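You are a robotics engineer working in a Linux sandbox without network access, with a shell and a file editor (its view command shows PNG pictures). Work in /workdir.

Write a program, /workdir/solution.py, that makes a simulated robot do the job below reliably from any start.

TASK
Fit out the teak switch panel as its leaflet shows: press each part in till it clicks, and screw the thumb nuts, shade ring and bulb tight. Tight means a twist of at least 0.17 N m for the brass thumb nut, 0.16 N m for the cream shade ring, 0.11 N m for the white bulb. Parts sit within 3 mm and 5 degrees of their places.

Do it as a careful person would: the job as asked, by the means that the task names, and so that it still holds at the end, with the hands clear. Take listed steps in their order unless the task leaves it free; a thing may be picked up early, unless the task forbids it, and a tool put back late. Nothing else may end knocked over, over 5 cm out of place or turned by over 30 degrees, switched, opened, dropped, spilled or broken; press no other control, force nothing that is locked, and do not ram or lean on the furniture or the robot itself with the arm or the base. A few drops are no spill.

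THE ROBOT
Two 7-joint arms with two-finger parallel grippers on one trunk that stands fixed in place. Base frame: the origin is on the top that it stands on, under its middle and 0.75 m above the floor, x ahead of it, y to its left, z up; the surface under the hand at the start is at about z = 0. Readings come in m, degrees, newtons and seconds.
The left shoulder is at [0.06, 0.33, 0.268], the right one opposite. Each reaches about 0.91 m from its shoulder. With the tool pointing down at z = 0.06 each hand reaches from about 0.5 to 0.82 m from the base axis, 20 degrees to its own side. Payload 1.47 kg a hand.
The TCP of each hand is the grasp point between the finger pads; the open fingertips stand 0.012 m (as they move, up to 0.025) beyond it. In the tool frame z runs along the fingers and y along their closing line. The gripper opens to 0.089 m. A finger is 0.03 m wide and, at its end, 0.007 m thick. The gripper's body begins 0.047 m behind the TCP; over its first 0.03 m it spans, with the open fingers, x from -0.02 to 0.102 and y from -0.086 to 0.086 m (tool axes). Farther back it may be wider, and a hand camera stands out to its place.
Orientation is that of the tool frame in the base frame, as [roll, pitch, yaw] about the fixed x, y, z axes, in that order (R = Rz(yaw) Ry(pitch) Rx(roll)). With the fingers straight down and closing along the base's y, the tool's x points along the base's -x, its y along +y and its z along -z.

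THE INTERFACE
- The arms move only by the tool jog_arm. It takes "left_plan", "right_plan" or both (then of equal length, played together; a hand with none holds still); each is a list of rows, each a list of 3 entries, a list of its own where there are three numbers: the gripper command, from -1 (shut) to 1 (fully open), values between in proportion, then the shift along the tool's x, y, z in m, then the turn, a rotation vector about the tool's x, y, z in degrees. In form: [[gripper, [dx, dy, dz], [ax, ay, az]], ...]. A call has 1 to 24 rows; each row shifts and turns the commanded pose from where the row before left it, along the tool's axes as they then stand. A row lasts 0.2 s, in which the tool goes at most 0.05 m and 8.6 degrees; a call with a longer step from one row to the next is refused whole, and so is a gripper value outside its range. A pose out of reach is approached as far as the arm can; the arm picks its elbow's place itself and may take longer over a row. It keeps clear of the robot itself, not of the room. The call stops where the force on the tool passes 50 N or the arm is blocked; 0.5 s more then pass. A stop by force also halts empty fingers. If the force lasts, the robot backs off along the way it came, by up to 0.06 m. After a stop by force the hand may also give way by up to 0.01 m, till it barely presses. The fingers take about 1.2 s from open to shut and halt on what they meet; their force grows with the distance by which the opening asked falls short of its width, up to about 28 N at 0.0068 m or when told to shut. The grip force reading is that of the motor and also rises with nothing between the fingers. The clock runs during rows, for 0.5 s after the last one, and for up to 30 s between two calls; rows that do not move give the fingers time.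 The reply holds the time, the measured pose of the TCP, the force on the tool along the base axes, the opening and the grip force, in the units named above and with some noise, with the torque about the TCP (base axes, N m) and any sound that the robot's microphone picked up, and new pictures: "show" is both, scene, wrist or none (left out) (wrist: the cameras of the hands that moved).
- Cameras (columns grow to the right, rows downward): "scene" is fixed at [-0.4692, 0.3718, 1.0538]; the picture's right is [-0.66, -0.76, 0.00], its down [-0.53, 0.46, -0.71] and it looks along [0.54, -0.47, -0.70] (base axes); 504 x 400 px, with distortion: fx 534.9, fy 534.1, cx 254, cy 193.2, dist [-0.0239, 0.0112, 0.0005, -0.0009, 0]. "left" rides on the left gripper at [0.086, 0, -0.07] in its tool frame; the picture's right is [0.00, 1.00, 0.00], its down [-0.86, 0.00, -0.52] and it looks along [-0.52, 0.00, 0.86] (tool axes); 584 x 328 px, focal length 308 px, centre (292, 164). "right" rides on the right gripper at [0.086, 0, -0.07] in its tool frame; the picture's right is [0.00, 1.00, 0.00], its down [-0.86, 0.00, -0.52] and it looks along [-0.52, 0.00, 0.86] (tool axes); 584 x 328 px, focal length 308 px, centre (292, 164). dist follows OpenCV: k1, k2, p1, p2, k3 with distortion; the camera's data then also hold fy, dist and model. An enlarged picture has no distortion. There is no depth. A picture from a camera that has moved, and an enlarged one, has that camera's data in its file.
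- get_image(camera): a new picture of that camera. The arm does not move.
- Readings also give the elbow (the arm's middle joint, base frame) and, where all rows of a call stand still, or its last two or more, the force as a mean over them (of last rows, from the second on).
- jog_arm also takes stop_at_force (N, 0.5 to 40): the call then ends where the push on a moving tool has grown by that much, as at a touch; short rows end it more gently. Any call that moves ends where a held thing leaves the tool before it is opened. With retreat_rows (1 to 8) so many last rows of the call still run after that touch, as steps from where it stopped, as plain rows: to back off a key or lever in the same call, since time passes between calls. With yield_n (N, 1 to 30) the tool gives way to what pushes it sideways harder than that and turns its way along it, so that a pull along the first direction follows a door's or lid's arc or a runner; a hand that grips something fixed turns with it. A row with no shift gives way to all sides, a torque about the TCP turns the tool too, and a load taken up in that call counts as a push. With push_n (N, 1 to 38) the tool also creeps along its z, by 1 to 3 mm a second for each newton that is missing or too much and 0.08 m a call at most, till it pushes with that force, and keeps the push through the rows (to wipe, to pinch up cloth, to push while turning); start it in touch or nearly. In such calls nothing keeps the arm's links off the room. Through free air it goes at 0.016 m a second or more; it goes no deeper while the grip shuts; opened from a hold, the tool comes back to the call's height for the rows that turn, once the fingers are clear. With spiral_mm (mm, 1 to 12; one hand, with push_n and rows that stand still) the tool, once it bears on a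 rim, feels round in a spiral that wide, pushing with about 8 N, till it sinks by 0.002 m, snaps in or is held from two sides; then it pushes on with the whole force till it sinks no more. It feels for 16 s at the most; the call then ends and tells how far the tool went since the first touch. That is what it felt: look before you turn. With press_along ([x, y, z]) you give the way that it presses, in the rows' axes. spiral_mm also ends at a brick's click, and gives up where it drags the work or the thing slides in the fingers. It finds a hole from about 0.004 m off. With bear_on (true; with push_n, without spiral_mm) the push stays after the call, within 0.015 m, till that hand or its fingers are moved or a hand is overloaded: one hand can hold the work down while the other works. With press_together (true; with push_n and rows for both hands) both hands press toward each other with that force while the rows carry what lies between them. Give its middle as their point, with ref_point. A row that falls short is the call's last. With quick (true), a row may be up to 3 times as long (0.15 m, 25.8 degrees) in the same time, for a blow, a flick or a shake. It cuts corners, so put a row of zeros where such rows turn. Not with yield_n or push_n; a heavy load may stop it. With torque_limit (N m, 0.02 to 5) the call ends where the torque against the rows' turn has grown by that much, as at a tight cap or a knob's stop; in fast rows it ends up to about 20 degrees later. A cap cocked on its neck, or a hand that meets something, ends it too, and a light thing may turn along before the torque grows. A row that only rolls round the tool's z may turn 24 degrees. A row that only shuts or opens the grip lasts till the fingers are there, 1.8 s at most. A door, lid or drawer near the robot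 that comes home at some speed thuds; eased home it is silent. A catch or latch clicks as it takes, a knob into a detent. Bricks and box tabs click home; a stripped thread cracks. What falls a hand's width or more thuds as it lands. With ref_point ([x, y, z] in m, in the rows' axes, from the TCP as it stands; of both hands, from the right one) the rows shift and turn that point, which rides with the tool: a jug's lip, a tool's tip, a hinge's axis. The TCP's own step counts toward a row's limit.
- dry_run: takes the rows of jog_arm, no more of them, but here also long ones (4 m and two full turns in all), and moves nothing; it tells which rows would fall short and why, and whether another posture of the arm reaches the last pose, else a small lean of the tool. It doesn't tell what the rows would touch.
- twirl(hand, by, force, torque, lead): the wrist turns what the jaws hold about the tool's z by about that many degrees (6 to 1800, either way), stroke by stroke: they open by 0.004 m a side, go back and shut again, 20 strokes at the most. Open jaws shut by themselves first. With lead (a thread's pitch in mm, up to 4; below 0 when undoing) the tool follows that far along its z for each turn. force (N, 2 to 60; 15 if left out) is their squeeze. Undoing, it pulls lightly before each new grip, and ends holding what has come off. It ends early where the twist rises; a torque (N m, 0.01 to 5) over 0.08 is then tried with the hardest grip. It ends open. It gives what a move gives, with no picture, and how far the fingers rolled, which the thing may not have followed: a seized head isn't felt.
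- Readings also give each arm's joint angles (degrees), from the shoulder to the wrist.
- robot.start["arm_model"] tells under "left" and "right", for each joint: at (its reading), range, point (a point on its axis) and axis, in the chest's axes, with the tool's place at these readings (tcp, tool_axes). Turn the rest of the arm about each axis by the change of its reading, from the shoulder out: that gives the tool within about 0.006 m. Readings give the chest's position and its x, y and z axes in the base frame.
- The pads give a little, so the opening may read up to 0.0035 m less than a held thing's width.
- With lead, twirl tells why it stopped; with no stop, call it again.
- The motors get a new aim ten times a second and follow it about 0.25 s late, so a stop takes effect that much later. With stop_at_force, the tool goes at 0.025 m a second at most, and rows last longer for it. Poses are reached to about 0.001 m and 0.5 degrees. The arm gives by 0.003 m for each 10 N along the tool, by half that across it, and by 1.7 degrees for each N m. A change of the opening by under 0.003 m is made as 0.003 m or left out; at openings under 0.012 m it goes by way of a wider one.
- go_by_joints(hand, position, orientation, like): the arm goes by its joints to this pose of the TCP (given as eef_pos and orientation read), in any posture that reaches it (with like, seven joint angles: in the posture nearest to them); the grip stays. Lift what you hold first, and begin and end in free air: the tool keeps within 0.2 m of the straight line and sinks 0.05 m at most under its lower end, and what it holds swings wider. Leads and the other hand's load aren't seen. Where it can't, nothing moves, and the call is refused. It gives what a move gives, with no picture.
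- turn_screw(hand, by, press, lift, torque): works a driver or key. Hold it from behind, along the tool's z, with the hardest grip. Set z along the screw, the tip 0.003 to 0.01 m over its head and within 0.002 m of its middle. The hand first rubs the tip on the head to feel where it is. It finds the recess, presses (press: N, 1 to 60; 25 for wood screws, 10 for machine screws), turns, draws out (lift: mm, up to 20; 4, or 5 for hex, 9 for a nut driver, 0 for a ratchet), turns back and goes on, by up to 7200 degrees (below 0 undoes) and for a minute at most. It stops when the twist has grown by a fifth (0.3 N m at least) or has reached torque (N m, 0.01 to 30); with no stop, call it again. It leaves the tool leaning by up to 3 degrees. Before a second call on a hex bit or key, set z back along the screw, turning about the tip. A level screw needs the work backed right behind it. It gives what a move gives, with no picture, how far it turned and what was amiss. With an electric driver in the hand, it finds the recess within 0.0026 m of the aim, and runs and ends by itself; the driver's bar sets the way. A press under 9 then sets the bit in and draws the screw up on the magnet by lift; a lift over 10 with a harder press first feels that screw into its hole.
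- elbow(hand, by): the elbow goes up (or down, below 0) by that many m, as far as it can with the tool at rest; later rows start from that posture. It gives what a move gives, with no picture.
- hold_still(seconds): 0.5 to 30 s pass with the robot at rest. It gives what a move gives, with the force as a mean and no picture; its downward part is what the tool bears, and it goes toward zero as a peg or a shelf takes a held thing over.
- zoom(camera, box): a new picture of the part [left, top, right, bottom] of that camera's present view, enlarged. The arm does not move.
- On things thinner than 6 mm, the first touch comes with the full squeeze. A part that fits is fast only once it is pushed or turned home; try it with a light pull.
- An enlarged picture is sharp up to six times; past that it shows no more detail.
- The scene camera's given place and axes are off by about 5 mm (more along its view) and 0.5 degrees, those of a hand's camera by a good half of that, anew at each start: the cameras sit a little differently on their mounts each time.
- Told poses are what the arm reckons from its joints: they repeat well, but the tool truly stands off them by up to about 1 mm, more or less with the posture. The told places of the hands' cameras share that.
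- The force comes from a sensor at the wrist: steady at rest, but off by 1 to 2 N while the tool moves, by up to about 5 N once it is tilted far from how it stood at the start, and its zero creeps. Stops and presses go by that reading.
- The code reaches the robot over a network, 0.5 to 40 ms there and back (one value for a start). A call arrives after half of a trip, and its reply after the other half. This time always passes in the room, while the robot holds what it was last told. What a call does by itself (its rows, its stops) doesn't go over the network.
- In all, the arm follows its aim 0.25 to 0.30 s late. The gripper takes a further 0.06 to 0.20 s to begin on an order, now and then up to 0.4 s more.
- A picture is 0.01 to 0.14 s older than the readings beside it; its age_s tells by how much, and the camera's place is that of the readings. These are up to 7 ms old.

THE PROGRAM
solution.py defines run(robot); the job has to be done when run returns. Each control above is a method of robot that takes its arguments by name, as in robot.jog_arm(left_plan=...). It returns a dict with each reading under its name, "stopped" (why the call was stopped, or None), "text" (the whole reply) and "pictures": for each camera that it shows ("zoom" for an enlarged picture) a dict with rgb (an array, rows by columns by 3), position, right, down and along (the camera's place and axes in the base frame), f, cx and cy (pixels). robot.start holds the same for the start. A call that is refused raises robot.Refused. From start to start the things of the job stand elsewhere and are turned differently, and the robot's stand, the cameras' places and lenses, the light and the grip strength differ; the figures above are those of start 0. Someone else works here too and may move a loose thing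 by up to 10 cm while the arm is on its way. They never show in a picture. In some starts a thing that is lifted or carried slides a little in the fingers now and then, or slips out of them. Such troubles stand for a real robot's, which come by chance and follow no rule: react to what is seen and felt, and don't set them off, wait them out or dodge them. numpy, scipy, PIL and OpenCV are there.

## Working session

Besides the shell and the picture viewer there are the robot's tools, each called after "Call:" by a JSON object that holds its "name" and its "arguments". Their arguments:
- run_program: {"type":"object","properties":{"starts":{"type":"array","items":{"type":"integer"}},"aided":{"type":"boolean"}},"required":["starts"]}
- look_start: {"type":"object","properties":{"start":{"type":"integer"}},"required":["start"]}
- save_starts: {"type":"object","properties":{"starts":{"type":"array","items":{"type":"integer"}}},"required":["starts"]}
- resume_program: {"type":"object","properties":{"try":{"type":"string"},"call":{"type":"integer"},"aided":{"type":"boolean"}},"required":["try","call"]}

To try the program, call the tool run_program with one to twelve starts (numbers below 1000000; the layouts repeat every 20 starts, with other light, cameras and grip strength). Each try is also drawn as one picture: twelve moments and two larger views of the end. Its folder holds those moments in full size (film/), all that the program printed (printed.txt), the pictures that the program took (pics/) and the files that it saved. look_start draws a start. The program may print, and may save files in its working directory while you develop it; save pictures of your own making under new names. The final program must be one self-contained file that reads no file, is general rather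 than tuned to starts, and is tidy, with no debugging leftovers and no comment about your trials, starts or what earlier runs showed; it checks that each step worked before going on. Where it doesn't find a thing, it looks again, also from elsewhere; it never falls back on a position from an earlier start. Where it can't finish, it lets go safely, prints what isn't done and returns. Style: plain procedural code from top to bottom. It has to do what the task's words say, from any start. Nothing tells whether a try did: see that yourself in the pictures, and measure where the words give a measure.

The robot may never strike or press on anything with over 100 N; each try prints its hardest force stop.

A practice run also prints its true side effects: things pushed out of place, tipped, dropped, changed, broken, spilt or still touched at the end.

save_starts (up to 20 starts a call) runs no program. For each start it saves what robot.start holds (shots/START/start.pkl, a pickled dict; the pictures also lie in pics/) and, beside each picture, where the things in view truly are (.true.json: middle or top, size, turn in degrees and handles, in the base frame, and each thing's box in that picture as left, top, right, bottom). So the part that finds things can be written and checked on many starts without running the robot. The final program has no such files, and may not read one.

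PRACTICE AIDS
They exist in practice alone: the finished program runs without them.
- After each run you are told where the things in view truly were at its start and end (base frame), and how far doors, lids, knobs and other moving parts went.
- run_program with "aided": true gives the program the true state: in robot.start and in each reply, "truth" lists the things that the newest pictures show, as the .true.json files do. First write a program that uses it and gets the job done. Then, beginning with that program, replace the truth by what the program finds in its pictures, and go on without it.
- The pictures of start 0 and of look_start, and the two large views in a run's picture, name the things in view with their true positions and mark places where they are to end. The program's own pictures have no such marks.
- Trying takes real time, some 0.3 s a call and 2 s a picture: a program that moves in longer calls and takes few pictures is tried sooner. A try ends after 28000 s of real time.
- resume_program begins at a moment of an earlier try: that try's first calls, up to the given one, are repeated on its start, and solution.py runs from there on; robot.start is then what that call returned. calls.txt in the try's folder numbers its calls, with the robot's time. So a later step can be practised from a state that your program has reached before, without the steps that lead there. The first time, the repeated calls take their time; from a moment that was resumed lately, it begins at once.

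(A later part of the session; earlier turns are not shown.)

```bash
cd /workdir/dev; sed -n 88,200p c0.py
```

```text
        runs = [np.linspace(start, end, 2 + int(np.linalg.norm(end - start) / 0.008)) for start, end in shape["edges"][:, :2]]
        shape["skin"] = np.unique(np.vstack(runs).round(3), axis=0)
    return shape["skin"]


def gap_between(one, other, enough=0.05):
    return min(clearance(carried(a["pose"], skin(a["shape"])), [(b["shape"], b["pose"])], enough)
               for a, b in ((one, other), (other, one)))


def crowding(hand, tool, points, obstacles):
    """The cost of standing at this pose: 0 with room all round, infinite where something would be hit or where the
    robot keeps its hands from itself."""
    posture = easiest_posture(hand, tool)
    if posture is None:
        return np.inf
    fingers, bulk = carried(tool, points[0]), carried(tool, points[1])
    arm = forearm(posture)
    near = clearance(fingers, obstacles, 0.008)
    far = min(clearance(bulk, obstacles, 0.04), bulk[:, 2].min(), arm[:, 2].min() - 0.06,
              clearance(arm, obstacles[3:], 0.1) - 0.06, np.linalg.norm(arm[:, :2], axis=1).min() - 0.06,
              np.linalg.norm(bulk - SHOULDER[other_hand(hand)] - 0.02 * UP, axis=1).min() - 0.095)
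    column = min(np.linalg.norm(cloud[:, :2] - shoulder[:2], axis=1).min() - radius
                 for cloud, radius in ((fingers, 0.072), (bulk, 0.068)) for shoulder in SHOULDER.values())
    if near < 0.0008 or fingers[:, 2].min() < 0.001 or far < 0.004 or column < 0:
        return np.inf
    return 4 * np.exp(-near / 0.0015) + 3 * np.exp(-far / 0.012) + 3 * np.exp(-column / 0.005)


def other_hand(hand):
    return HANDS[hand == "left"]


def hand_points(opening, held=None):
    """Points over the gripper and the part that it holds."""
    points = list(gripper_points(round(opening, 3), round(opening, 3)))
    return np.vstack(points + ([carried(inverse(held["hold"]), skin(held["thing"]["shape"]))] if held else []))


def own_points(hand):
    """Points over a gripper as it is told to stand, and over what it holds."""
    opening = (state["grip"][hand] + 1) / 2 * WIDEST if state["grip"][hand] > -1 else finger_gap(hand)
    return hand_points(opening, state["held"] if state["held"] and state["held"]["hand"] == hand else None)


def keeps_clear(clouds, obstacles, least, most):
    """Whether points that move from cloud to cloud keep a margin from the table and the obstacles. The margin grows
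    from the least, or what there is at the start, to the most with the way from either end."""
    def room(cloud):
        return min(clearance(cloud, obstacles, most), cloud[:, 2].min())

    ends = [(clouds[0], min(least, room(clouds[0]) - 0.001)), (clouds[-1], least)]
    return all(room(cloud) >= min(most, *(base + 0.3 * np.abs(cloud - end)[:, :2].max() for end, base in ends))
               for cloud in clouds[::-1])


def line_clear(start, goal, points):
    clouds = [carried(pose, points) for pose in poses_between(start, [start, goal], 0.02, 8)]
    return keeps_clear(clouds, surroundings(), 0.001, 0.015)


def swing_clear(hand, first, last, points):
    """Whether the arm keeps clear, and near enough to the straight way, as its joints go evenly between two postures."""
    count = 3 + int(np.abs(last["joints"] - first["joints"]).max() / 4)
    stages = [posture_of(hand, joints) for joints in np.linspace(first["joints"], last["joints"], count)]
    places = np.array([stage["tool"][:3, 3] for stage in stages])
    straight = np.linspace(places[0], places[-1], 40)
    stray = np.linalg.norm(places[:, None] - straight, axis=2).min(1).max()
    return (stray < 0.18 and places[:, 2].min() > straight[:, 2].min() - 0.04
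            and keeps_clear([forearm(stage) for stage in stages], surroundings()[3:], 0.065, 0.085)
            and keeps_clear([carried(stage["tool"], points) for stage in stages], surroundings(), 0.008, 0.03))


# ---------------------------------------------------------------- getting about

CRUISE = (0.15, 0.21, 0.28, 0.35)


def bearing_of(hand, pose):
    return heading(pose[:3, 3] - SHOULDER[hand])


def station(hand, bearing, radius=0.32, height=0.36):
    """The posture with the tool straight down at a place in free air, given from the shoulder's column."""
    return easiest_posture(hand, shift(*SHOULDER[hand][:2], height) @ turn("z", bearing) @ shift(radius) @ turn("x", 180))


def poses_over(hand, pose, height):
    """Poses so much higher: straight up, back along the fingers, and up and away from the column or toward it."""
    outward = height / 2 * turn("z", bearing_of(hand, pose))[:3, 0]
    return [raised(pose, height), pose @ shift(z=-height)] + [shift(*way * outward) @ raised(pose, height) for way in (1, -1)]


def rise(hand, height):
    goals = poses_over(hand, state["aim"][hand], height)
    return jog(hand, [next((goal for goal in goals if in_reach(hand, [goal])), goals[0])])


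def by_joints(hand, posture):
    """Takes the arm to a posture. Tells whether it got there."""
    tool = posture["tool"]
    try:
        reply = call("go_by_joints", hand=hand, position=tool[:3, 3].tolist(), like=posture["joints"].tolist(),
                     orientation=Rotation.from_matrix(tool[:3, :3]).as_euler("xyz", degrees=True).tolist())
    except state["robot"].Refused as e:
        log("JOINTS REFUSED", str(e)[:200])  # DEV
        return False
    if np.abs(joint_angles(hand) - posture["joints"]).max() > 12: log("JOINTS OFF", (joint_angles(hand) - posture["joints"]).round())  # DEV
    if reply["stopped"]:
        raise Setback("the arm was stopped on its way")
    if apart(tool, tool_pose(hand))[0] < 0.002:
        state["aim"][hand] = tool
    return True
```

```bash
cd /workdir/dev; sed -n 1,330p j0.py
```

```text
from l0 import *

# ---------------------------------------------------------------- taking and leaving parts

COLUMN_BERTH = 0.08


def still_held():
    held = state["held"]
    return abs(finger_gap(held["hand"]) - held["width"] + 0.001) < 0.005


def pick_up(thing, plan):
    """Makes sure that a part still lies before the hand, grips it, draws it clear of the columns and lifts it."""
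    hand, name = plan["hand"], thing["kind"]
    state["misses"] += 1
    view = snap(hand)
    others = [other for other in state["things"] if other is not thing and other["kind"] != "clutter"]
    seen = rated(name, thing["pose"], [view], [covered(view, others, 1)], (7, 5, 4, 3, 2, 1.5))
    moved, turned_by = np.linalg.norm(middle_of(seen) - middle_of(thing)), apart(seen["pose"], thing["pose"])[1]
    log("HOVER", name, f"sure {seen['sure']:.2f} share {seen['share']:.2f}", (middle_of(seen) - middle_of(thing)) * 1000, round(turned_by, 1))  # DEV
    if seen["sure"] < 0.2 or moved > 0.007 or (turned_by > 10 and KINDS[name]["turns"]):
        raise Setback(f"the {name} isn't as it was")
    thing["pose"] = seen["pose"]
    tool = pick_pose(thing["pose"], plan)
    if not jog(hand, [tool @ shift(z=-0.032)], rest=0):
        raise Setback("the arm was stopped over a part")
    if not jog(hand, [tool], rest=0, stop_at_force=5):
        if apart(tool, tool_pose(hand))[0] > 0.003:
            jog(hand, [state["aim"][hand] @ shift(z=-0.05)])
            raise Setback(f"the fingers met something at the {name}")
        jog(hand, [raised(state["aim"][hand], 0.001)], rest=0)
    set_fingers(hand, 0)
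    if abs(finger_gap(hand) - plan["width"] + 0.001) > 0.005:
        set_fingers(hand, max(plan["opening"], finger_gap(hand) + 0.006))
        rise(hand, 0.06)
        raise Setback(f"the fingers didn't get the {name}")
    forget([thing])
    state["misses"] = 0
    state["held"] = {"thing": thing, "hand": hand, "hold": plan["hold"], "width": plan["width"], "rolls": plan.get("rolls", [0])}
    for shoulder in SHOULDER.values():
        offsets = (carried(thing["pose"], skin(thing["shape"])) - shoulder)[:, :2]
        nearest = offsets[np.linalg.norm(offsets, axis=1).argmin()]
        if np.linalg.norm(nearest) < COLUMN_BERTH:
            jog(hand, [shift(*nearest * (COLUMN_BERTH / np.linalg.norm(nearest) - 1), 0.008) @ state["aim"][hand]], pace=0.008)
    if not rise(hand, 0.05) or not still_held():
        raise Setback(f"the {name} didn't come up")


def let_go(pose):
    """Opens the fingers a little, leaves the part at this pose and draws back."""
    held = state["held"]
    set_fingers(held["hand"], held["width"] + 0.008)
    held["thing"].update(pose=pose, guesses=[held["thing"]])
    state["things"].append(held["thing"])
    state["held"] = None
    rise(held["hand"], 0.06)


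def sight_held():
    """A view of the held part, after which its place between the fingers and the tool's own pose are known."""
    hand = state["held"]["hand"]
    view = snap(hand)
    if not still_held() or fit_held(view) < 0.2:
        raise Setback("the part isn't seen between the fingers")
    return view


def room_for(goal):
    """Whether the held part can be left at this pose, as it now sits in the fingers."""
    held = state["held"]
    tool, points = goal @ held["hold"], gripper_points(held["width"] + 0.008, held["width"])
    return np.isfinite(crowding(held["hand"], raised(tool, 0.0015), points, surroundings()))


def set_down(goal):
    held = state["held"]
    hand = held["hand"]
    reach(hand, raised(goal @ held["hold"], 0.035), [goal @ held["hold"]])
    sight_held()
    if not room_for(goal):
        raise Setback("the part has slid too far to be set down there")
    tool = goal @ held["hold"]
    if not jog(hand, [raised(tool, 0.035), raised(tool, 0.012)], rest=0):
        raise Setback("the arm was stopped over the table")
    jog(hand, [raised(tool, -0.004)], pace=0.002, rest=0, stop_at_force=3)
    if tool_pose(hand)[2, 3] > tool[2, 3] + 0.006:
        raise Setback("something lies where the part was to go")
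    let_go(goal)


def put_aside():
    """Sets the held part down wherever there is room; if there is none, lowers it till it rests and lets go."""
    held = state["held"]
    thing = dict(held["thing"], pose=tool_pose(held["hand"]) @ inverse(held["hold"]))
    plans = [dict(held, rolls=[0], goal=shift(*spot) @ turn("z", angle) @ landing, cost=cost + (slant(landing @ held["hold"]) / 30) ** 2)
             for spot, cost in free_spots(thing, middle_of(thing)) for landing in resting_poses(thing["kind"])
             for angle in range(0, 360, 30) if slant(landing @ held["hold"]) < 62]
    for plan in itertools.islice(cheapest_first(plans, *placing(surroundings())), 0, 40, 8):
        try:
            return set_down(plan["goal"])
        except Setback:
            hold(held["hand"], 4)
            if not still_held():
                return note_loss()
            rise(held["hand"], 0.03)
    jog(held["hand"], [raised(tool_pose(held["hand"]), 0.005 - tool_pose(held["hand"])[2, 3])], pace=0.005, stop_at_force=3)
    let_go(tool_pose(held["hand"]) @ inverse(held["hold"]))


def note_loss():
    """Remembers that the held part fell, and about where to look for it."""
    held = state["held"]
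    place = tool_pose(held["hand"])[:2, 3]
    held["thing"].update(pose=shift(*place) @ RESTS[held["thing"]["kind"]][0][0], guesses=[held["thing"]], sure=0.9)
    state["things"].append(held["thing"])
    state["held"] = None
    state["lost"].add(held["thing"]["kind"])


def recover():
    """After a setback: leaves the hand empty and in free air."""
    hand = state["busy"]
    if state["held"]:
        hold(hand, 6)
        if not still_held():
            note_loss()
    if tool_pose(hand)[2, 3] < 0.13:
        rise(hand, 0.04)
    if state["held"]:
        put_aside()


def fingertip_plans(thing, steps):
    """Ways to set shut fingertips on the top of a thing and to draw it by one of these steps, best first."""
    obstacles = surroundings(thing)
    top = np.r_[middle_of(thing)[:2], carried(thing["pose"], thing["shape"]["points"])[:, 2].max()]
    room = remembering(lambda hand, tool: strain_at(hand, tool) + crowding(hand, tool, gripper_points(0, 0), obstacles))
    plans = []
    for bearing, (tilt, roll) in itertools.product(range(0, 360, 30), [(0, 0), *itertools.product((10, 20, 30), range(0, 360, 45))]):
        axes = turn("z", bearing) @ turn("y", tilt) @ turn("z", roll) @ turn("x", 180)
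        corners = carried(axes, oblong(28, 12, tip_reach(0) / MM))
        tool = shift(*(top - corners[corners[:, 2] < corners[:, 2].min() + MM].mean(0))) @ axes
        plans += [{"hand": hand, "tool": tool, "step": step, "cost": cost + (tilt / 15) ** 2 + (hand != state["busy"])}
                  for hand in state["calibrated"] for step, cost in steps]
    return cheapest_first(plans, lambda plan: room(plan["hand"], raised(plan["tool"], 0.002)),
                          lambda plan: room(plan["hand"], shift(*plan["step"]) @ raised(plan["tool"], 0.002)))


def touch_top(thing, steps=((np.zeros(3), 0),)):
    """Sets shut fingertips on the top of a thing. Returns the plan by which they came."""
    for plan in itertools.islice(fingertip_plans(thing, steps), 0, 60, 3):
        hand, hover = plan["hand"], raised(plan["tool"], 0.035)
        use(hand)
        set_fingers(hand, 0)
        work = [plan["tool"], shift(*plan["step"]) @ plan["tool"], shift(*plan["step"]) @ hover]
        if attainable(hand, *work[:2]) and travel(hand, hover, work):
            jog(hand, [raised(plan["tool"], -0.004)], pace=0.004, rest=0, stop_at_force=4)
            return plan
    raise Setback(f"no fingertip gets to the {thing['kind']}")


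def drag_steps(thing):
    """Steps by which a thing can slide to where it has more room, each with the cost of taking it up from there."""
    others = [{"shape": shape, "pose": pose} for shape, pose in surroundings(thing)]
    others = [other for other in others if gap_between(thing, other, 0.15) < 0.15]
    reaches = np.array([0.03 if other["shape"]["high"][2] > 0.1 else 0.01 for other in others])
    choices = grasps(thing["kind"], thing["pose"], thing["pose"], HANDS, GENTLE)
    now, steps = np.array([gap_between(thing, other, 0.15) for other in others]), []
    for angle in range(0, 360, 30):
        for length in (0.01, 0.016, 0.022, 0.03, 0.045, 0.06, 0.08, 0.1):
            step = turn("z", angle)[:3, 0] * length
            moved = dict(thing, pose=shift(*step) @ thing["pose"])
            later = np.array([gap_between(moved, other, 0.15) for other in others])
            if np.any(later < np.minimum(now - 0.0005, 0.005)):
                break
            gain = np.sum(reaches * (np.exp(-now / reaches) - np.exp(-later / reaches))) - 0.02 * length
            if gain > 0:
                pick = next(cheapest_first(choices, *picking(moved["pose"], surroundings(thing))), {"cost": 25})
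                steps.append((step, pick["cost"] - 200 * gain))
    return steps


def drag_clear(thing):
    """Draws a thing away from what hems it in, with the fingertips pressed on its top."""
    state["misses"] = 0
    plan = touch_top(thing, drag_steps(thing))
    hand = plan["hand"]
    log("DRAG", thing["kind"], hand, plan["step"], slant(plan["tool"]))  # DEV
    push(hand, 6, 3)
    jog(hand, [shift(*plan["step"]) @ state["aim"][hand]], pace=0.005, push_n=6, press_along=(-tool_pose(hand)[2, :3]).tolist())
    state["aim"][hand] = tool_pose(hand)
    rise(hand, 0.04)
    thing["pose"] = shift(*plan["step"]) @ thing["pose"]


# ---------------------------------------------------------------- fitting parts to the board


def find_board_again():
    board = the("board")
    before = board["pose"]
    view = view_of(middle_of(board), 0.33)
    fits = []
    for pose in guesses_at("board", view, view["centre"], 130):
        if apart(pose, before)[1] < 60:
            move_board(pose)
            fits.append((fit_board(view, (4, 3, 2, 1.5, 1, 1)), board["pose"]))
    share, pose = max(fits, key=lambda fit: fit[0], default=(0, before))
    move_board(pose if share > 0.3 else before)
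    if share <= 0.3:
        raise Setback("the board isn't to be seen")


def line_up(seat):
    """Brings the held part just over its seat, by what the hand's camera shows of both. Returns the tool's pose home."""
    held = state["held"]
    hand, entry = held["hand"], KINDS[held["thing"]["kind"]]["entry"] * MM
    near = False
    for _ in range(6):
        home = the("board")["pose"] @ seat @ held["hold"]
        if not near:
            reach(hand, raised(home, entry + 0.03), [home @ turn("z", roll) for roll in held["rolls"]])
        view = sight_held()
        near = fit_board(view, (8, 6, 5, 4, 3, 2, 1.5, 1)) > 0.3
        if not near:
            find_board_again()
            continue
        home = the("board")["pose"] @ seat @ held["hold"]
        off_axis = np.linalg.norm(held["hold"][:2, 3]) > 0.003 or slant(home) > 4
        if not room_for(the("board")["pose"] @ seat) or (off_axis and len(held["rolls"]) > 1):
            raise Setback("the part has slid too far for its seat")
        over = raised(home, entry + 0.007)
        distance, angle = apart(over, view["tool"])
        log("LINE", (over[:3, 3] - view["tool"][:3, 3]) * 1000, round(angle, 2))  # DEV
        if distance < 0.002 and angle < 1.5:
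            return home
        level = raised(over, max(0, view["tool"][2, 3] - over[2, 3]))
        if not in_reach(hand, [level, home]) or not jog(hand, [level, over], pace=0.012):
            raise Setback("the arm can't get to the seat")
    raise Setback("the part can't be lined up")


def above(hand, home):
    return tool_pose(hand)[2, 3] - home[2, 3]


def lower(home, rim, force):
    """Lowers the held part till it bears; on the rim, it feels round for the way in. Tells whether it is past the rim."""
    hand = state["held"]["hand"]
    jog(hand, [raised(home, above(hand, home)), raised(home, -0.002)], pace=0.003, rest=0, stop_at_force=force / 2 + 1)
    for _ in range(5):
        before = above(hand, home)
        push(hand, force)
        if above(hand, home) <= rim or before - above(hand, home) < 0.0025:
            break
    log("LOW", (tool_pose(hand)[:3, 3] - home[:3, 3]) * 1000)  # DEV
    if above(hand, home) > rim:
        push(hand, force, 10, spiral_mm=3)
        log("SPIRAL", (tool_pose(hand)[:3, 3] - home[:3, 3]) * 1000)  # DEV
    return above(hand, home) <= rim


def height_seen(thing):
    """How far a part stands above its seat, as the busy hand's camera sees it; None if it isn't seen there."""
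    view = snap(state["busy"])
    forget([thing])
    fit_board(view, (6, 4, 3, 2, 1.5, 1))
    thing["pose"] = the("board")["pose"] @ thing["seat"]
    fits = [fit_shape(thing["shape"], raised(thing["pose"], height * MM), [view], (0.3, 0.3, 3, 0, 0, 0), surroundings()[3:])
            for height in (0, 3, 6, 10)]
    state["things"].append(thing)
    pose, share, _ = max(fits, key=lambda fit: fit[1])
    log("SEEN", thing["kind"], [(round((f[0][2, 3] - thing["pose"][2, 3]) * 1000, 1), round(float(f[1]), 2)) for f in fits])  # DEV
    return pose[2, 3] - thing["pose"][2, 3] if share > 0.25 else None


def leave_seated(seat, fast):
    thing = state["held"]["thing"]
    thing.update(seat=seat, fast=fast)
    let_go(the("board")["pose"] @ seat)
    return thing


def press_in(seat, home):
    """Presses the held part into its seat till it clicks. Returns it once it is in; if it isn't, it is still held."""
    hand, kind = state["held"]["hand"], KINDS[state["held"]["thing"]["kind"]]
    clicks = state["clicks"]
    if not lower(home, kind["entry"] * MM - 0.004, 12) and state["clicks"] == clicks:
        return None
    for force in (19, 26, 26, 33):
        if state["clicks"] == clicks:
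            push(hand, force)
    log("PRESSED", (tool_pose(hand)[:3, 3] - home[:3, 3]) * 1000, state["clicks"] - clicks)  # DEV
    if state["clicks"] == clicks:
        foot = inverse(the("board")["pose"] @ seat) @ sight_held()["tool"] @ inverse(state["held"]["hold"])
        log("FOOT", foot[:3, 3] * 1000, slant(foot @ turn("x", 180)))  # DEV
        if foot[2, 3] > 0.003 and (np.linalg.norm(foot[:2, 3]) > 0.004 or slant(foot @ turn("x", 180)) > 7):
            return None
    thing = leave_seated(seat, state["clicks"] > clicks)
    height_seen(thing)  # DEV
    return thing


def lay_on(seat, home):
    """Lays the held strip over the modules and studs. Returns it once it lies flat; if it doesn't, it is still held."""
    held = state["held"]
    if not lower(home, 0.003, 10):
        return None
    corners = carried(sight_held()["tool"] @ inverse(held["hold"]), held["thing"]["shape"]["points"])
    log("LAID", (corners[:, 2].max() - seat[2, 3] - held["thing"]["shape"]["high"][2]) * 1000)  # DEV
    if corners[:, 2].max() > seat[2, 3] + held["thing"]["shape"]["high"][2] + 0.005:
        return None
    return leave_seated(seat, True)


def screw_tight(hand, name, home):
    """Turns the part between the fingers stroke by stroke, from where the tool stands down to home. Tells whether the
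    twist rose to what was asked."""
    pitch, torque, squeeze, length = KINDS[name]["thread"]
    height = min(above(hand, home), length * MM)
    for _ in range(int((length / pitch + 3) * 360 / STROKE)):
        reply = call("twirl", hand=hand, by=STROKE, force=squeeze, torque=torque, lead=pitch)
        state["aim"][hand], state["grip"][hand] = tool_pose(hand), grip_command(finger_gap(hand))
        if reply["stopped"]:
            log("SCREWED", (tool_pose(hand)[:3, 3] - home[:3, 3]) * 1000, reply["stopped"])  # DEV
            return "torque asked for" in reply["stopped"]
        height = max(0, height - pitch * MM * STROKE / 360)
        if not jog(hand, [raised(home, height)]):
            break
```

```bash
cd /workdir/dev; sed -n 330,600p j0.py; cat x5.py
```

```text
            break
    return False


def screw_on(seat, home):
    """Screws the held part on. Returns it once it is on its thread; if it isn't, it is still held."""
    hand, name = state["held"]["hand"], state["held"]["thing"]["kind"]
    if not lower(home, (KINDS[name]["thread"][3] + 3) * MM, 6):
        return None
    foot = tool_pose(hand) @ inverse(state["held"]["hold"])
    tight = screw_tight(hand, name, shift(*foot[:2, 3], home[2, 3]) @ turn("z", heading(home[:, 0])) @ turn("x", 180))
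    thing = leave_seated(seat, False)
    thing["fast"] = (height_seen(thing) or 0) < 0.003 and tight
    return thing


def install(seat):
    """Puts the held part on its seat. Tells whether it is fast there."""
    held = state["held"]
    kind = KINDS[held["thing"]["kind"]]
    method = screw_on if "thread" in kind else lay_on if "deck" in kind else press_in
    for _ in range(3):
        if method(seat, line_up(seat)):
            return held["thing"]["fast"]
        rise(held["hand"], 0.03)
    raise Setback(f"the {held['thing']['kind']} doesn't go in")


def press_home(thing):
    """Presses on a seated part with the fingertips."""
    clicks = state["clicks"]
    plan = touch_top(thing)
    hand = plan["hand"]
    for force in (20, 28, 36):
        if state["clicks"] == clicks:
            push(hand, force, 8)
    log("TOP", above(hand, plan["tool"]) * 1000, state["clicks"] - clicks)  # DEV
    rise(hand, 0.06)
    set_fingers(hand, WIDEST)
    return state["clicks"] > clicks


def screw_home(thing, tried):
    """Takes a seated part between the fingers again and screws it on."""
    name, seat = thing["kind"], thing["pose"]
    for plan in itertools.islice(cheapest_first(seat_grasps(name, seat, seat), *placing(surroundings(thing))), 30):
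        hand, home = plan["hand"], plan["goal"] @ plan["hold"]
        if not tried_before(tried, hand, home):
            tried.append((hand, home))
            use(hand)
            set_fingers(hand, plan["width"] + 0.012)
            reach(hand, raised(home, 0.05), [home, home @ turn("z", STROKE)])
            height = height_seen(thing)
            home = thing["pose"] @ inverse(seat) @ home
            down = height is not None and jog(hand, [raised(home, 0.05), raised(home, max(0, height))], stop_at_force=5)
            tight = down and screw_tight(hand, name, home)
            rise(hand, 0.06)
            return tight
    raise Setback(f"no hand gets at the {name}")


def make_fast(thing, tried):
    """Another go at a part that is on its seat but not fast. If it isn't seen there, it counts as loose again."""
    done = screw_home(thing, tried) if "thread" in KINDS[thing["kind"]] else press_home(thing)
    height = height_seen(thing)
    if height is None and not done:
        del thing["seat"]
        state["lost"].add(thing["kind"])
    thing["fast"] = done and (height or 0) < 0.003
    return thing["fast"]


# ---------------------------------------------------------------- the job


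def nearness(thing):
    """How likely it is, by where a thing lies, that it belongs to this job and not to other work further along."""
    x, y, _ = middle_of(thing) - middle_of(the("board"))
    return np.exp(-(np.hypot(x, y) / 0.8) ** 4 - (max(y, 0) / 0.6) ** 8)


def promise(thing, name):
    """How likely a thing that was seen is a part of this kind."""
    alike = KINDS[thing["kind"]]["colour"] == KINDS[name]["colour"]
    return nearness(thing) * max([guess["sure"] for guess in thing["guesses"] if guess["kind"] == name], default=0.1 * alike)


def locate_strip():
    strip = the("cover strip")
    views = [look_at(middle_of(strip), 0.3)] if strip else []
    for wider in (False, True):
        if strip and strip["sure"]:
            return strip
        forget([strip])
        strip = find_flat("cover strip", survey_views() if wider else views)
        state["things"] += [strip] if strip else []
    if not strip:
        raise Setback("the cover strip isn't to be seen")
    return strip


def locate(name):
    """A loose part of this kind, just seen from near. Where it isn't as last seen, the search grows wider."""
    if name == "cover strip":
        return locate_strip()
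    for search in range(2):
        if search:
            state["lost"].add(name)
            take_stock(survey_views(), work_zone())
        tried = []
        for _ in range(4):
            likely = [thing for thing in loose_parts() if promise(thing, name) > 0.05
                      and all(np.linalg.norm(middle_of(thing) - place) > 0.015 for place in tried)]
            if not likely:
                break
            tried.append(middle_of(max(likely, key=lambda thing: promise(thing, name))))
            look_at(tried[-1])
            there = [thing for thing in loose_parts() if np.linalg.norm(middle_of(thing) - tried[-1]) < 0.07]
            log("LOOK", name, tried[-1], [(t["kind"], round(float(t["sure"]), 2), round(float(t["pose"][2, 2]), 1), np.round((middle_of(t) - tried[-1]) * 1000).tolist(), [(g["kind"], round(float(g["sure"]), 2)) for g in t["guesses"] if g["kind"] != t["kind"]][:1]) for t in there])  # DEV
            found = [thing for thing in there if thing["kind"] == name and promise(thing, name) > 0.3]
            if found:
                return max(found, key=lambda thing: thing["sure"] - 3 * np.linalg.norm(middle_of(thing) - tried[-1]))
            look_at(tried[-1], 0.36)
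    remote = [thing for thing in loose_parts() if thing["kind"] == name and thing["sure"] > 0.53]
    if not remote:
        raise Setback(f"no {name} is to be seen")
    return max(remote, key=lambda thing: promise(thing, name))


def wanted_parts():
    """The loose things that are likeliest to be the parts still missing on the board; others are left alone."""
    wanted = []
    for name in PARTS:
        missing = sum(kind == name for step in STEPS for kind, _ in step)
        missing -= sum(thing["kind"] == name and "seat" in thing for thing in state["things"])
        wanted += sorted((thing for thing in loose_parts() if thing["kind"] == name),
                         key=lambda thing: -promise(thing, name))[:missing]
    return wanted


def tried_before(tried, hand, tool):
    return any(hand == other_one and apart(tool, other)[0] < 0.006 and apart(tool, other)[1] < 8 for other_one, other in tried)


def untried(plans, thing, tried):
    """Those plans that don't take or leave the part much as one that was tried before."""
    return (plan for plan in plans if not tried_before(tried, plan["hand"], pick_pose(thing["pose"], plan))
            and not tried_before(tried, plan["hand"], plan["goal"] @ plan["hold"]))


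def approach(plans, thing, tried):
    """Takes the open hand to a part by the first of these plans that the robot reckons it can go through with. Returns
    that plan; None if there is none, or if the fingers keep missing, as at a part that leans on something."""
    for plan in itertools.islice(untried(plans, thing, tried), 16 if state["misses"] < 2 else 0):
        hand, tool, later = plan["hand"], pick_pose(thing["pose"], plan), plan["goal"] @ plan["hold"]
        use(hand)
        if abs(finger_gap(hand) - plan["opening"]) > 0.004:
            set_fingers(hand, plan["opening"])
        state["grip"][hand] = grip_command(plan["opening"])
        onward = attainable(hand, *(later @ turn("z", roll) for roll in plan.get("rolls", [0])))
        tried.append((hand, tool if onward else later))
        log("REHEARSED", hand, round(plan["cost"], 1), onward)  # DEV
        if onward and attainable(hand, tool) and travel(hand, tool @ shift(z=-BACK), [tool, raised(tool, 0.03)]):
            return plan
    return None


def move_away(thing, tried, instead=None):
    """Takes a part that is in the way to a free spot. If it can't be gripped, it is dragged, or another thing instead."""
    look_at(middle_of(thing))
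    thing = min(loose_parts(), key=lambda other: np.linalg.norm(middle_of(other) - middle_of(thing)), default=None)
    if not any(thing is other for other in wanted_parts()):
        raise Setback("what was in the way isn't there now")
    plan = approach(ferry_plans(thing, None, free_spots(thing, middle_of(thing))), thing, tried)
    if not plan:
        return drag_clear(instead or thing)
    log_plan("AWAY", thing, plan)  # DEV
    pick_up(thing, plan)
    set_down(plan["goal"])


def in_the_way(thing, seat, spots, others, tried):
    """The one among other parts that keeps the hand from a plan that would else be good; None if there is none."""
    plans = itertools.chain(direct_plans(thing, seat, STEEP, others), ferry_plans(thing, seat, spots, others))
    plan = next(untried(plans, thing, tried), None)
    if not plan:
        return None
    points = np.vstack([carried(tool, hand_points(plan["opening"]))
                        for tool in (pick_pose(thing["pose"], plan), plan["goal"] @ plan["hold"])])
    rooms = [clearance(points, [(other["shape"], other["pose"])], 0.1) for other in others]
    return others[np.argmin(rooms)] if min(rooms, default=1) < 0.004 else None


def work_on(name, place, tried):
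    """Makes the next move toward fitting a part: clears its way, shifts it to where it can be held well, or fits it.
    Tells whether it is now fitted."""
    for thing in state["things"]:
        if thing["kind"] == name and "seat" in thing and np.allclose(thing["seat"][:3, 3], np.array(place) * MM):
            return make_fast(thing, tried)
    thing = locate(name)
    board = the("board")["pose"]
    seat = board @ shift(*np.array(place) * MM)
    others = [other for other in wanted_parts() if other is not thing]
    for other in others:
        on_strip = name == "cover strip" and gap_between(other, thing) < 0.003
        if on_strip or gap_between(other, dict(thing, pose=raised(seat, 0.015))) < 0.002:
            move_away(other, tried, thing if on_strip else None)
            return False
    spots = free_spots(thing, seat[:3, 3]) if name in PARTS else []
    plan = (approach(direct_plans(thing, seat, GENTLE), thing, tried) or approach(ferry_plans(thing, seat, spots), thing, tried)
            or approach(direct_plans(thing, seat, STEEP), thing, tried))
    if not plan:
        hindrance = in_the_way(thing, seat, spots, others, tried)
        if hindrance:
            move_away(hindrance, tried)
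            return False
        plan = approach(ferry_plans(thing, None, spots), thing, tried)
    if not plan:
        tried.clear()
        drag_clear(thing)
        return False
    log_plan("PLAN", thing, plan)  # DEV
    pick_up(thing, plan)
    if plan["seating"]:
        return install(inverse(board) @ plan["goal"])
    set_down(plan["goal"])
    return False


def fit_part(name, place):
    """Fits one part, beginning afresh after each setback. Tells whether it sits."""
    tried = []
    for _ in range(14):
        try:
            if work_on(name, place, tried):
                state["lost"] = {thing["kind"] for thing in wanted_parts() if lies_over(the("board"), middle_of(thing))}
                return True
        except (Setback, state["robot"].Refused) as trouble:
            print(f"{name}: {trouble}")
            log("SETBACK", name, trouble)  # DEV
            recover()
    return False


def run(robot):
    state.update(robot=robot, reading=robot.start)
    for hand in HANDS:
        state["aim"][hand], state["grip"][hand] = tool_pose(hand), 1.0
        state["mount"][hand] = state["told mount"][hand] = inverse(tool_pose(hand)) @ told_camera(robot.start["pictures"][hand])
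    undone = [part for step in STEPS for part in step]
    try:
        survey()
        log_things()  # DEV
        for step in STEPS:
            for part in step:
                log("=====", part, round(state["reading"]["clock"]), round(time.process_time()))  # DEV
                if fit_part(*part):
                    undone.remove(part)
            if any(part in undone for part in step):
                break
    except (Setback, robot.Refused) as trouble:
        print("Stopped:", trouble)
    finally:  # DEV
        dump()  # DEV
    for hand in HANDS:
        try:
            park(hand)
        except (Setback, robot.Refused):
            rise(hand, 0.1)
    print("Not done: " + ", ".join(name for name, _ in undone) if undone else "All parts are fitted.")
import pickle,time
np.set_printoptions(precision=3,suppress=True,linewidth=200,legacy='1.25')
LOG=open('log.txt','w')
def log(*a): print(*a,file=LOG,flush=True)
def trace(control,a):
    r=state['reading']
    h=a.get('hand') or ('left' if 'left_plan' in a else 'right')
    extra=[l[:330] for l in r['text'].split('\n') if not l.startswith(('left_','right_','chest','clock','stops so')) and 'joints allow' not in l and 'force on the tool changed' not in l]
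    f=lambda v,n=1:' '.join(f'{x:.{n}f}' for x in v)
    opt={k:v for k,v in a.items() if k not in('hand','left_plan','right_plan','position','orientation','like','press_along')}
    log(f"  t{r['clock']:.0f}",control[:3],h[0],f(np.array(r[h+'_eef_pos'])*1000),'|',f(r[h+'_orientation']),'F',f(r[h+'_wrist_force']),'T',f(r[h+'_wrist_torque'],2),'g',r[h+'_finger_gap'],r[h+'_grasp_force'],'q',f(r[h+'_joint angles'],0),opt or '','STOP' if r['stopped'] else '',extra or '')
SHOTS=[]
def brief(t): return {k:(v if k!='shape' else v['points'] if t['kind'] not in KINDS else None) for k,v in t.items() if k!='guesses'}
def keep_shot(reply,view):
    held=state['held']; picture=dict(reply['pictures']['zoom'],truth=reply.get('truth'))
    if not SHOTS: log('KEYS',list(reply))
    SHOTS.append(dict({k:v for k,v in picture.items() if k!='rgb'},hand=view['hand'],tool=view['tool'],gap=finger_gap(view['hand']),mount=dict(state['mount']),tint=dict(state['table tint']),lost=list(state['lost']),
        things=[brief(t) for t in state['things']],held=held and dict(held,thing=brief(held['thing'])),clock=state['reading']['clock']))
    log('SHOT',len(SHOTS)-1)
    if len(SHOTS)%10==0: dump()
def dump(): pickle.dump((SHOTS,{k:state.get(k) for k in('bare','top','calibrated','told mount')}),open('shots.pkl','wb'))
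def log_plan(tag,th,p): log(tag,th['kind'],p['hand'],f"seat {p['seating']} c{p['cost']:.1f} w{p['width']*1000:.0f} o{p['opening']*1000:.0f} s{slant(pick_pose(th['pose'],p)):.0f}/{slant(p['goal']@p['hold']):.0f} a{p['askew']}",middle_of(th),p['goal'][:3,3])
def log_things():
    for t in state['things']: log('THING',t['kind'],middle_of(t),round(t['pose'][2,2],1),round(t.get('sure',0),2),(t['shape']['high']-t['shape']['low']) if t['kind'] not in KINDS else '')
```

```bash
cd /workdir; ls runs | tail -10; cd runs; for s in 110 13 16 11; do echo "== $s"; grep -h "THING" 036_start$s/log.txt | head -40 | cut -c1-90 | grep -v clutter | awk '{printf "%s; ", $0}' | sed 's/THING //g' | cut -c1-1300; echo; tail -3 036_start$s/printed.txt | cut -c1-200; done
```

```text
034_start4
035_start104
036_start11
036_start110
036_start117
036_start13
036_start14
036_start15
036_start16
036_start19
== 110
board [ 0.292 -0.258  0.034] 1.0 0.76 ; stand [ 0.608 -0.221  0.13 ] 1.0 0 [0.25  0.456 0.26 ]; stand [0.617 0.563 0.13 ] 1.0 0 [0.25  0.297 0.26 ]; rack [ 0.41  -0.551  0.011] 1.0 0.62 ; cover strip [ 0.426 -0.22   0.005] 1.0 0.83 ; knob [0.287 0.282 0.01 ] 1.0 0.37 ; fuse carrier [ 0.293 -0.037  0.022] 1.0 0.82 ; night light [ 0.308 -0.473  0.031] 1.0 0.76 ; bell module [0.38  0.025 0.022] 1.0 0.8 ; red module [ 0.363 -0.032  0.022] 1.0 0.7 ; knob [0.363 0.282 0.013] -0.0 0.35 ; regulator [ 0.205 -0.577  0.021] 1.0 0.55 ; brown socket [ 0.19  -0.664  0.015] 1.0 0.63 ; charger [ 0.435 -0.35   0.011] 0.0 0.55 ; white module [0.192 0.188 0.022] 1.0 0.73 ; fuse carrier [0.409 0.373 0.022] 1.0 0.26 ; thumb nut [0.331 0.087 0.009] 1.0 0.76 ; white socket [ 0.152 -0.426  0.015] 1.0 0.83 ; brown module [0.239 0.117 0.022] 1.0 0.74 ; white module [ 0.115 -0.011  0.022] 1.0 0.73 ; thumb nut [0.463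 0.199 0.009] 1.0 0.82 ; knob [0.29  0.404 0.01 ] -1.0 0.33 ; fuse carrier [0.066 0.162 0.022] 1.0 0.76 ; bulb [ 0.521 -0.538  0.039] 1.0 0.78 ; white module [ 0.056 -0.201  0.022] 1.0 0.54 ; brown module [ 0.111 -0.11   0.022] 1.0 0.64 ; shade ring [ 0.41  -0.672  0.008] 1.0 0.81 ; thumb nut [0.291 0.341 0.009] 1.0 0.4 ; knob [ 0.16  -0.331  0.01 ] 1.0 0.66 ; 

knob: no fingertip gets to the knob
knob: no fingertip gets to the knob
Not done: knob, charger, night light
== 13
board [ 0.292 -0.222  0.034] 1.0 0.72 ; stand [ 0.593 -0.232  0.13 ] 1.0 0 [0.25  0.447 0.26 ]; stand [0.611 0.563 0.13 ] 1.0 0 [0.25  0.297 0.26 ]; rack [ 0.41  -0.55   0.011] 1.0 0.7 ; cover strip [ 0.425 -0.22   0.005] 1.0 0.9 ; brown socket [ 0.343 -0.65   0.015] 1.0 0.75 ; knob [0.287 0.28  0.01 ] 1.0 0.49 ; fuse carrier [0.381 0.034 0.022] 1.0 0.69 ; knob [0.363 0.28  0.01 ] 1.0 0.41 ; charger [ 0.254 -0.683  0.011] 0.0 0.74 ; white module [0.291 0.437 0.022] 1.0 0.29 ; white module [0.37  0.105 0.022] 1.0 0.75 ; white module [0.26  0.114 0.022] 1.0 0.67 ; brown module [0.221 0.2   0.022] 1.0 0.6 ; bell module [0.192 0.001 0.022] 1.0 0.47 ; white socket [ 0.159 -0.605  0.015] 1.0 0.86 ; red module [0.127 0.207 0.022] 1.0 0.62 ; white module [ 0.131 -0.189  0.022] 1.0 0.65 ; brown module [0.179 0.149 0.022] 1.0 0.54 ; bulb [ 0.503 -0.663  0.039] 1.0 0.78 ; fuse carrier [ 0.103 -0.013  0.022] 1.0 0.72 ; thumb nut [ 0.084 -0.158  0.009] 1.0 0.88 ; night light [ 0.514 -0.534  0.031] 1.0 0.83 ; regulator [ 0.063 -0.476  0.021] 1.0 0.63 ; knob [ 0.036 -0.591  0.01 ] 1.0 0.67 ; thumb nut [0.291 0.341 0.009] 1.0 0.36 ; shade ring [ 0.268 -0.487  0.008] 1.0 0.85 ; thumb nut [ 0.086 -0.251  0.009] 1.0 0.93 ; 

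thumb nut: no fingertip gets to the thumb nut
thumb nut: no fingertip gets to the thumb nut
Not done: thumb nut, fuse carrier, fuse carrier, white socket, brown socket, shade ring, regulator, bulb, knob, charger, night light
== 16
board [ 0.277 -0.258  0.034] 1.0 0.82 ; stand [ 0.614 -0.248  0.13 ] 1.0 0 [0.25 0.42 0.26]; stand [0.617 0.568 0.13 ] 1.0 0 [0.25  0.294 0.26 ]; rack [ 0.411 -0.551  0.011] 1.0 0.72 ; cover strip [ 0.425 -0.197  0.005] 1.0 0.9 ; knob [0.291 0.278 0.013] -0.0 0.43 ; white module [ 0.294 -0.02   0.022] 1.0 0.88 ; charger [ 0.362 -0.574  0.011] 0.0 0.68 ; fuse carrier [0.238 0.072 0.022] 1.0 0.79 ; brown module [0.365 0.089 0.022] 1.0 0.69 ; regulator [ 0.415 -0.667  0.021] 1.0 0.76 ; bell module [0.423 0.024 0.022] 1.0 0.79 ; night light [ 0.208 -0.579  0.031] 1.0 0.81 ; thumb nut [0.271 0.203 0.009] 1.0 0.84 ; fuse carrier [0.159 0.013 0.022] 1.0 0.81 ; knob [0.364 0.281 0.01 ] 1.0 0.42 ; knob [ 0.148 -0.659  0.01 ] 1.0 0.72 ; white socket [ 0.131 -0.223  0.015] 1.0 0.78 ; white module [0.291 0.416 0.022] 1.0 0.43 ; white module [0.436 0.117 0.022] 1.0 0.77 ; brown module [0.123 0.225 0.022] 1.0 0.67 ; brown socket [ 0.48  -0.517  0.015] 1.0 0.64 ; white module [0.059 0.151 0.022] 1.0 0.65 ; bulb [ 0.593 -0.566  0.039] 1.0 0.75 ; thumb nut [0.609 0.018 0.009] 1.0 0.78 ; red module [ 0.053 -0.242  0.022] 1.0 0.7 ; thumb nut [0.291 0.341 0.009] 1.0 0.35 ; shade ring [ 0.2   -0.501  0.008] 1.0 0.83 ; 

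red module: no fingertip gets to the red module
bell module: the fingers didn't get the bell module
Not done: red module, cover strip, thumb nut, thumb nut, fuse carrier, fuse carrier, white socket, brown socket, shade ring, regulator, bulb, knob, charger, night light
== 11
board [ 0.258 -0.354  0.034] 1.0 0.69 ; stand [ 0.617 -0.347  0.13 ] 1.0 0 [0.25  0.432 0.26 ]; stand [0.617 0.517 0.13 ] 1.0 0 [0.25 0.39 0.26]; rack [ 0.411 -0.65   0.011] 1.0 0.68 ; cover strip [ 0.393 -0.324  0.005] 1.0 0.89 ; night light [ 0.364 -0.613  0.031] 1.0 0.72 ; white module [ 0.347 -0.119  0.022] 1.0 0.78 ; brown module [ 0.262 -0.024  0.022] 1.0 0.59 ; knob [0.29  0.297 0.013] -0.0 0.51 ; bulb [0.397 0.278 0.039] 1.0 0.3 ; red module [0.385 0.085 0.022] 1.0 0.56 ; fuse carrier [ 0.366 -0.034  0.022] 1.0 0.73 ; bulb [ 0.248 -0.771  0.039] 1.0 0.72 ; knob [0.289 0.177 0.01 ] 1.0 0.27 ; white module [ 0.201 -0.086  0.022] 1.0 0.74 ; bell module [0.176 0.046 0.022] 1.0 0.64 ; knob [ 0.439 -0.511  0.01 ] 1.0 0.72 ; white socket [ 0.124 -0.649  0.015] 1.0 0.81 ; charger [ 0.517 -0.655  0.011] 0.0 0.74 ; thumb nut [ 0.458 -0.107  0.009] 1.0 0.68 ; thumb nut [ 0.514 -0.035  0.009] 1.0 0.73 ; fuse carrier [ 0.095 -0.065  0.022] 1.0 0.67 ; regulator [ 0.072 -0.473  0.021] 1.0 0.48 ; brown module [0.525 0.053 0.022] 1.0 0.51 ; brown socket [ 0.022 -0.677  0.015] 1.0 0.78 ; white module [ 0.061 -0.235  0.022] 1.0 0.66 ; thumb nut [0.288 0.239 0.009] 1.0 0.41 ; shade ring [ 0.214 -0.632  0.008] 1.0 0.89 ; 

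white module: there is no way for the arm
white module: there is no way for the arm
Not done: white module, cover strip, thumb nut, thumb nut, fuse carrier, fuse carrier, white socket, brown socket, shade ring, regulator, bulb, knob, charger, night light
```

```bash
cd /workdir/dev; cat rec.py | head -60; cat t10.py; cat t15.py; cat t16.py; cat ed.py
```

```text
import pickle,glob,sys,os
import numpy as np
from PIL import Image
np.set_printoptions(precision=3,suppress=True,linewidth=200,legacy='1.25')
import g1
import j0
from j0 import *
def verbose():
    import l0,d0,c0,r0
    for m in (j0,l0,d0,c0,r0): m.log=print
def unbrief(t):
    t=dict(t)
    t['shape']=KINDS[t['kind']]['shape'] if t['kind'] in KINDS else make_shape([t['shape']])
    t['guesses']=[t]
    return t
_c={}
def shots(run):
    if run not in _c:
        d=glob.glob(f'/workdir/runs/{run}')[0]
        _c[run]=(*pickle.load(open(d+'/shots.pkl','rb')),sorted(glob.glob(d+'/pics/*_zoom.png'),key=lambda p:int(os.path.basename(p).split('_')[0])))
    return _c[run]
def load(run,n):
    S,ex,files=shots(run); sh=S[n]
    state.update({k:v for k,v in ex.items()})
    state['mount']=dict(sh['mount']); state['table tint']=dict(sh['tint']); state['lost']=set(sh.get('lost',[]))
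    state['things']=[unbrief(t) for t in sh['things']]
    state['held']=sh['held'] and dict(sh['held'],thing=unbrief(sh['held']['thing']))
    state['busy']=sh['hand']
    pic=dict(sh,rgb=np.array(Image.open(files[n]).convert('RGB')))
    return make_view(pic,sh['hand'],sh['tool'],sh['gap'])
def draw(img,view,shape,pose,colour,k,others=()):
    p,d=seen_edges(shape,pose,view,others,spacing=3)
    for u,v in pixels_of(view,carried(pose,p)): cv2.circle(img,(int((u+.5)*k),int((v+.5)*k)),1,colour,-1)
def picture(view,k=2,things=True,held=True,extra=()):
    img=cv2.resize(view['rgb'],None,fx=k,fy=k,interpolation=cv2.INTER_CUBIC)
    hid=list(view['robot'])
    h=state['held']
    if h: hid.append((h['thing']['shape'],view['tool']@inverse(h['hold'])))
    if things:
        for t in state['things']: draw(img,view,t['shape'],t['pose'],(0,255,255) if 'seat' in t else (255,255,0),k,hid+[(o['shape'],o['pose']) for o in state['things'] if o is not t and o['kind'] in KINDS])
    if h and held: draw(img,view,h['thing']['shape'],view['tool']@inverse(h['hold']),(255,0,255),k,view['robot'])
    for sh,po,c in extra: draw(img,view,sh,po,c,k,view['robot'])
    return img
def save(imgs,cols=2,name='/workdir/tmp/o.png'):
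    h=max(i.shape[0] for i in imgs); w=max(i.shape[1] for i in imgs)
    imgs=[np.pad(i,((0,h-i.shape[0]),(0,w-i.shape[1]),(0,0))) for i in imgs]
    while len(imgs)%cols: imgs.append(imgs[0]*0)
    Image.fromarray(np.vstack([np.hstack(imgs[i:i+cols]) for i in range(0,len(imgs),cols)])).save(name)
if __name__=='__main__':
    mode,run=sys.argv[1:3]; verbose(); out=[]
    for n in map(int,sys.argv[3:]):
        v=load(run,n)
        k=v['rgb'].shape[1]/584
        if 'f' in mode:
            if state['held']: fit_held(v)
            fit_board(v,(8,6,5,4,3,2,1.5,1))
        z=2/k if 'c' in mode else 1.1/k
        img=picture(v,z,things='r' not in mode,held='r' not in mode)
        if 'c' in mode: img=img[220:656,334:834]
        out.append(img)
from data import *
from d0 import *
import time,collections
def fmt(p,th): return f"{p['hand'][0]} c{p['cost']:.0f} w{p['width']*1000:.0f} s{slant(pick_pose(th['pose'],p)):.0f}/{slant(p['goal']@p['hold']):.0f}"+(f" a{p['askew']}" if p['askew'] else '')
for s in eval(sys.argv[1]):
    K,S,F,bare,top=pickle.load(open(f'/workdir/tmp/found{s}.pkl','rb'))
    for t in K+F: t['shape']=KINDS[t['kind']]['shape']
    F=[t for t in F if abs(middle_of(t)[1]-K[0]['pose'][1,3])<0.62]
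    for t in F:
        if t['pose'][2,2]<-0.5 or (t['kind'].endswith('module') and t['pose'][2,2]<0.5):
            g=[g for g in t['guesses'] if g['pose'][2,2]>0.9 and g['kind']==t['kind']]
            if g: t['pose']=g[0]['pose']
    F.sort(key=lambda t:-t['sure']+max(0,abs(middle_of(t)[1]-K[0]['pose'][1,3])-0.47)*5)
    F=[t for i,t in enumerate(F) if all(np.linalg.norm(middle_of(t)-middle_of(u))>0.017 for u in F[:i])]
    state.update(things=K+S+F,bare=bare,top=top,busy='right',calibrated=['right']+['left']*int(K[0]['pose'][1,3]>-0.4))
    B=K[0]['pose']; out=[]; T0=time.time()
    for name,p in [x for st in STEPS for x in st]:
        th=next((t for t in state['things'] if t['kind']==name and 'seat' not in t),None)
        if th is None: out.append('no '+name); continue
        seat=B@shift(*np.array(p)*MM); t0=time.time()
        if name=='cover strip':
            for o in loose_parts():
                if gap_between(o,th)<0.003:
                    pl=next(ferry_plans(o,None,free_spots(o,middle_of(o))),None)
                    out.append('clear '+o['kind']+' '+(fmt(pl,o) if pl else 'FAIL'))
                    if pl: o['pose']=pl['goal']
        pl=next(direct_plans(th,seat,GENTLE),None)
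        r=min(np.linalg.norm(middle_of(th)[:2]-SHOULDER[h][:2]) for h in HANDS)
        if pl is None:
            pl=next(ferry_plans(th,seat,free_spots(th,seat[:3,3])),None) if name in PARTS else None
            if pl: out.append(f"ferry {name} r{r:.2f} {fmt(pl,th)} {time.time()-t0:.0f}s")
            elif (pl:=next(direct_plans(th,seat,STEEP),None)): out.append(f"steep {name} r{r:.2f} {fmt(pl,th)}")
            else:
                pl=next(direct_plans(th,seat,STEEP,[o for o in loose_parts() if o is not th]),None)
                out.append(f"{'BLOCKED' if pl else 'FAIL'} {name} r{r:.2f} {middle_of(th)[:2].round(2)} {time.time()-t0:.0f}s")
        elif pl['cost']>9: out.append(f"hard {name} r{r:.2f} {fmt(pl,th)}")
        if pl: state['busy']=pl['hand']
        th['pose']=seat; th['seat']=1
    print(s,B[:2,3].round(2),f'{time.time()-T0:.0f}s',' | '.join(out),flush=True)
from data import *
from d0 import *
from PIL import Image
def top_view(things,c,R=0.16,S=2500):
    im=np.full((int(2*R*S),int(2*R*S),3),255,np.uint8)
    for shape,pose,name in [(s,p,'') for s,p in trunk()]+[(t['shape'],t['pose'],t['kind']) for t in things]:
        for b in shape['bodies']:
            p=carried(pose,b['points']); px=np.stack([R-(p[:,1]-c[1]),R-(p[:,0]-c[0])],1)*S
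            cv2.polylines(im,[cv2.convexHull(px.astype(np.int32))],True,(0,0,0),1)
        cv2.putText(im,name,tuple(px.mean(0).astype(int).tolist()),0,0.5,(255,0,0))
    return im
ims=[]
for s,name in eval(sys.argv[1]):
    K,S,F,bare,top=pickle.load(open(f'/workdir/tmp/found{s}.pkl','rb'))
    for t in K+F: t['shape']=KINDS[t['kind']]['shape']
    th=max((t for t in F+K if t['kind']==name),key=lambda t:t['sure']); print(s,name,middle_of(th),th['pose'][:3,2].round(2))
    ims.append(top_view(K+S+F,middle_of(th),R=0.22,S=1500))
Image.fromarray(np.hstack(ims)).save('/workdir/tmp/o.png')
from data import *
from j0 import *
import time
for s,name in eval(sys.argv[1]):
    K,S,F,bare,top=pickle.load(open(f'/workdir/tmp/found{s}.pkl','rb'))
    for t in K+F: t['shape']=KINDS[t['kind']]['shape']
    F=[t for t in F if abs(middle_of(t)[1]-K[0]['pose'][1,3])<0.62]
    F.sort(key=lambda t:-t['sure']+max(0,abs(middle_of(t)[1]-K[0]['pose'][1,3])-0.47)*5)
    F=[t for i,t in enumerate(F) if all(np.linalg.norm(middle_of(t)-middle_of(u))>0.017 for u in F[:i])]
    state.update(things=K+S+F,bare=bare,top=top,busy='right',calibrated=['right']+['left']*int(K[0]['pose'][1,3]>-0.4))
    B=K[0]['pose']
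    for n,p in [x for st in STEPS for x in st]:
        th=next((t for t in state['things'] if t['kind']==n and 'seat' not in t),None)
        seat=B@shift(*np.array(p)*MM)
        if n==name: break
        if th: th['pose']=seat; th['seat']=1
    for k in range(3):
        t0=time.time(); st=drag_steps(th); t1=time.time(); pl=next(fingertip_plans(th,st),None)
        if not pl: print(s,name,'no drag',len(st)); break
        th['pose']=shift(*pl['step'])@th['pose']
        nx=next(direct_plans(th,seat,STEEP),None) or (name in PARTS and next(ferry_plans(th,seat,free_spots(th,seat[:3,3])),None))
        print(s,name,len(st),pl['hand'],pl['step'].round(3),round(slant(pl['tool'])),round(pl['cost'],1),f'{t1-t0:.1f} {time.time()-t1:.1f}',nx and (nx['seating'],round(nx['cost'],1),round(slant(nx['goal']@nx['hold']))),flush=True)
        if nx: break
def sub(f,a,b,n=1):
    s=open(f).read()
    assert s.count(a)>=1,(f,a[:60])
    assert n!=1 or s.count(a)==1,(f,a[:60],s.count(a))
    open(f,'w').write(s.replace(a,b))
def between(f,start,end,new):
    s=open(f).read(); i=s.index(start); j=s.index(end,i+1) if end else len(s)
    open(f,'w').write(s[:i]+new+s[j:])
```

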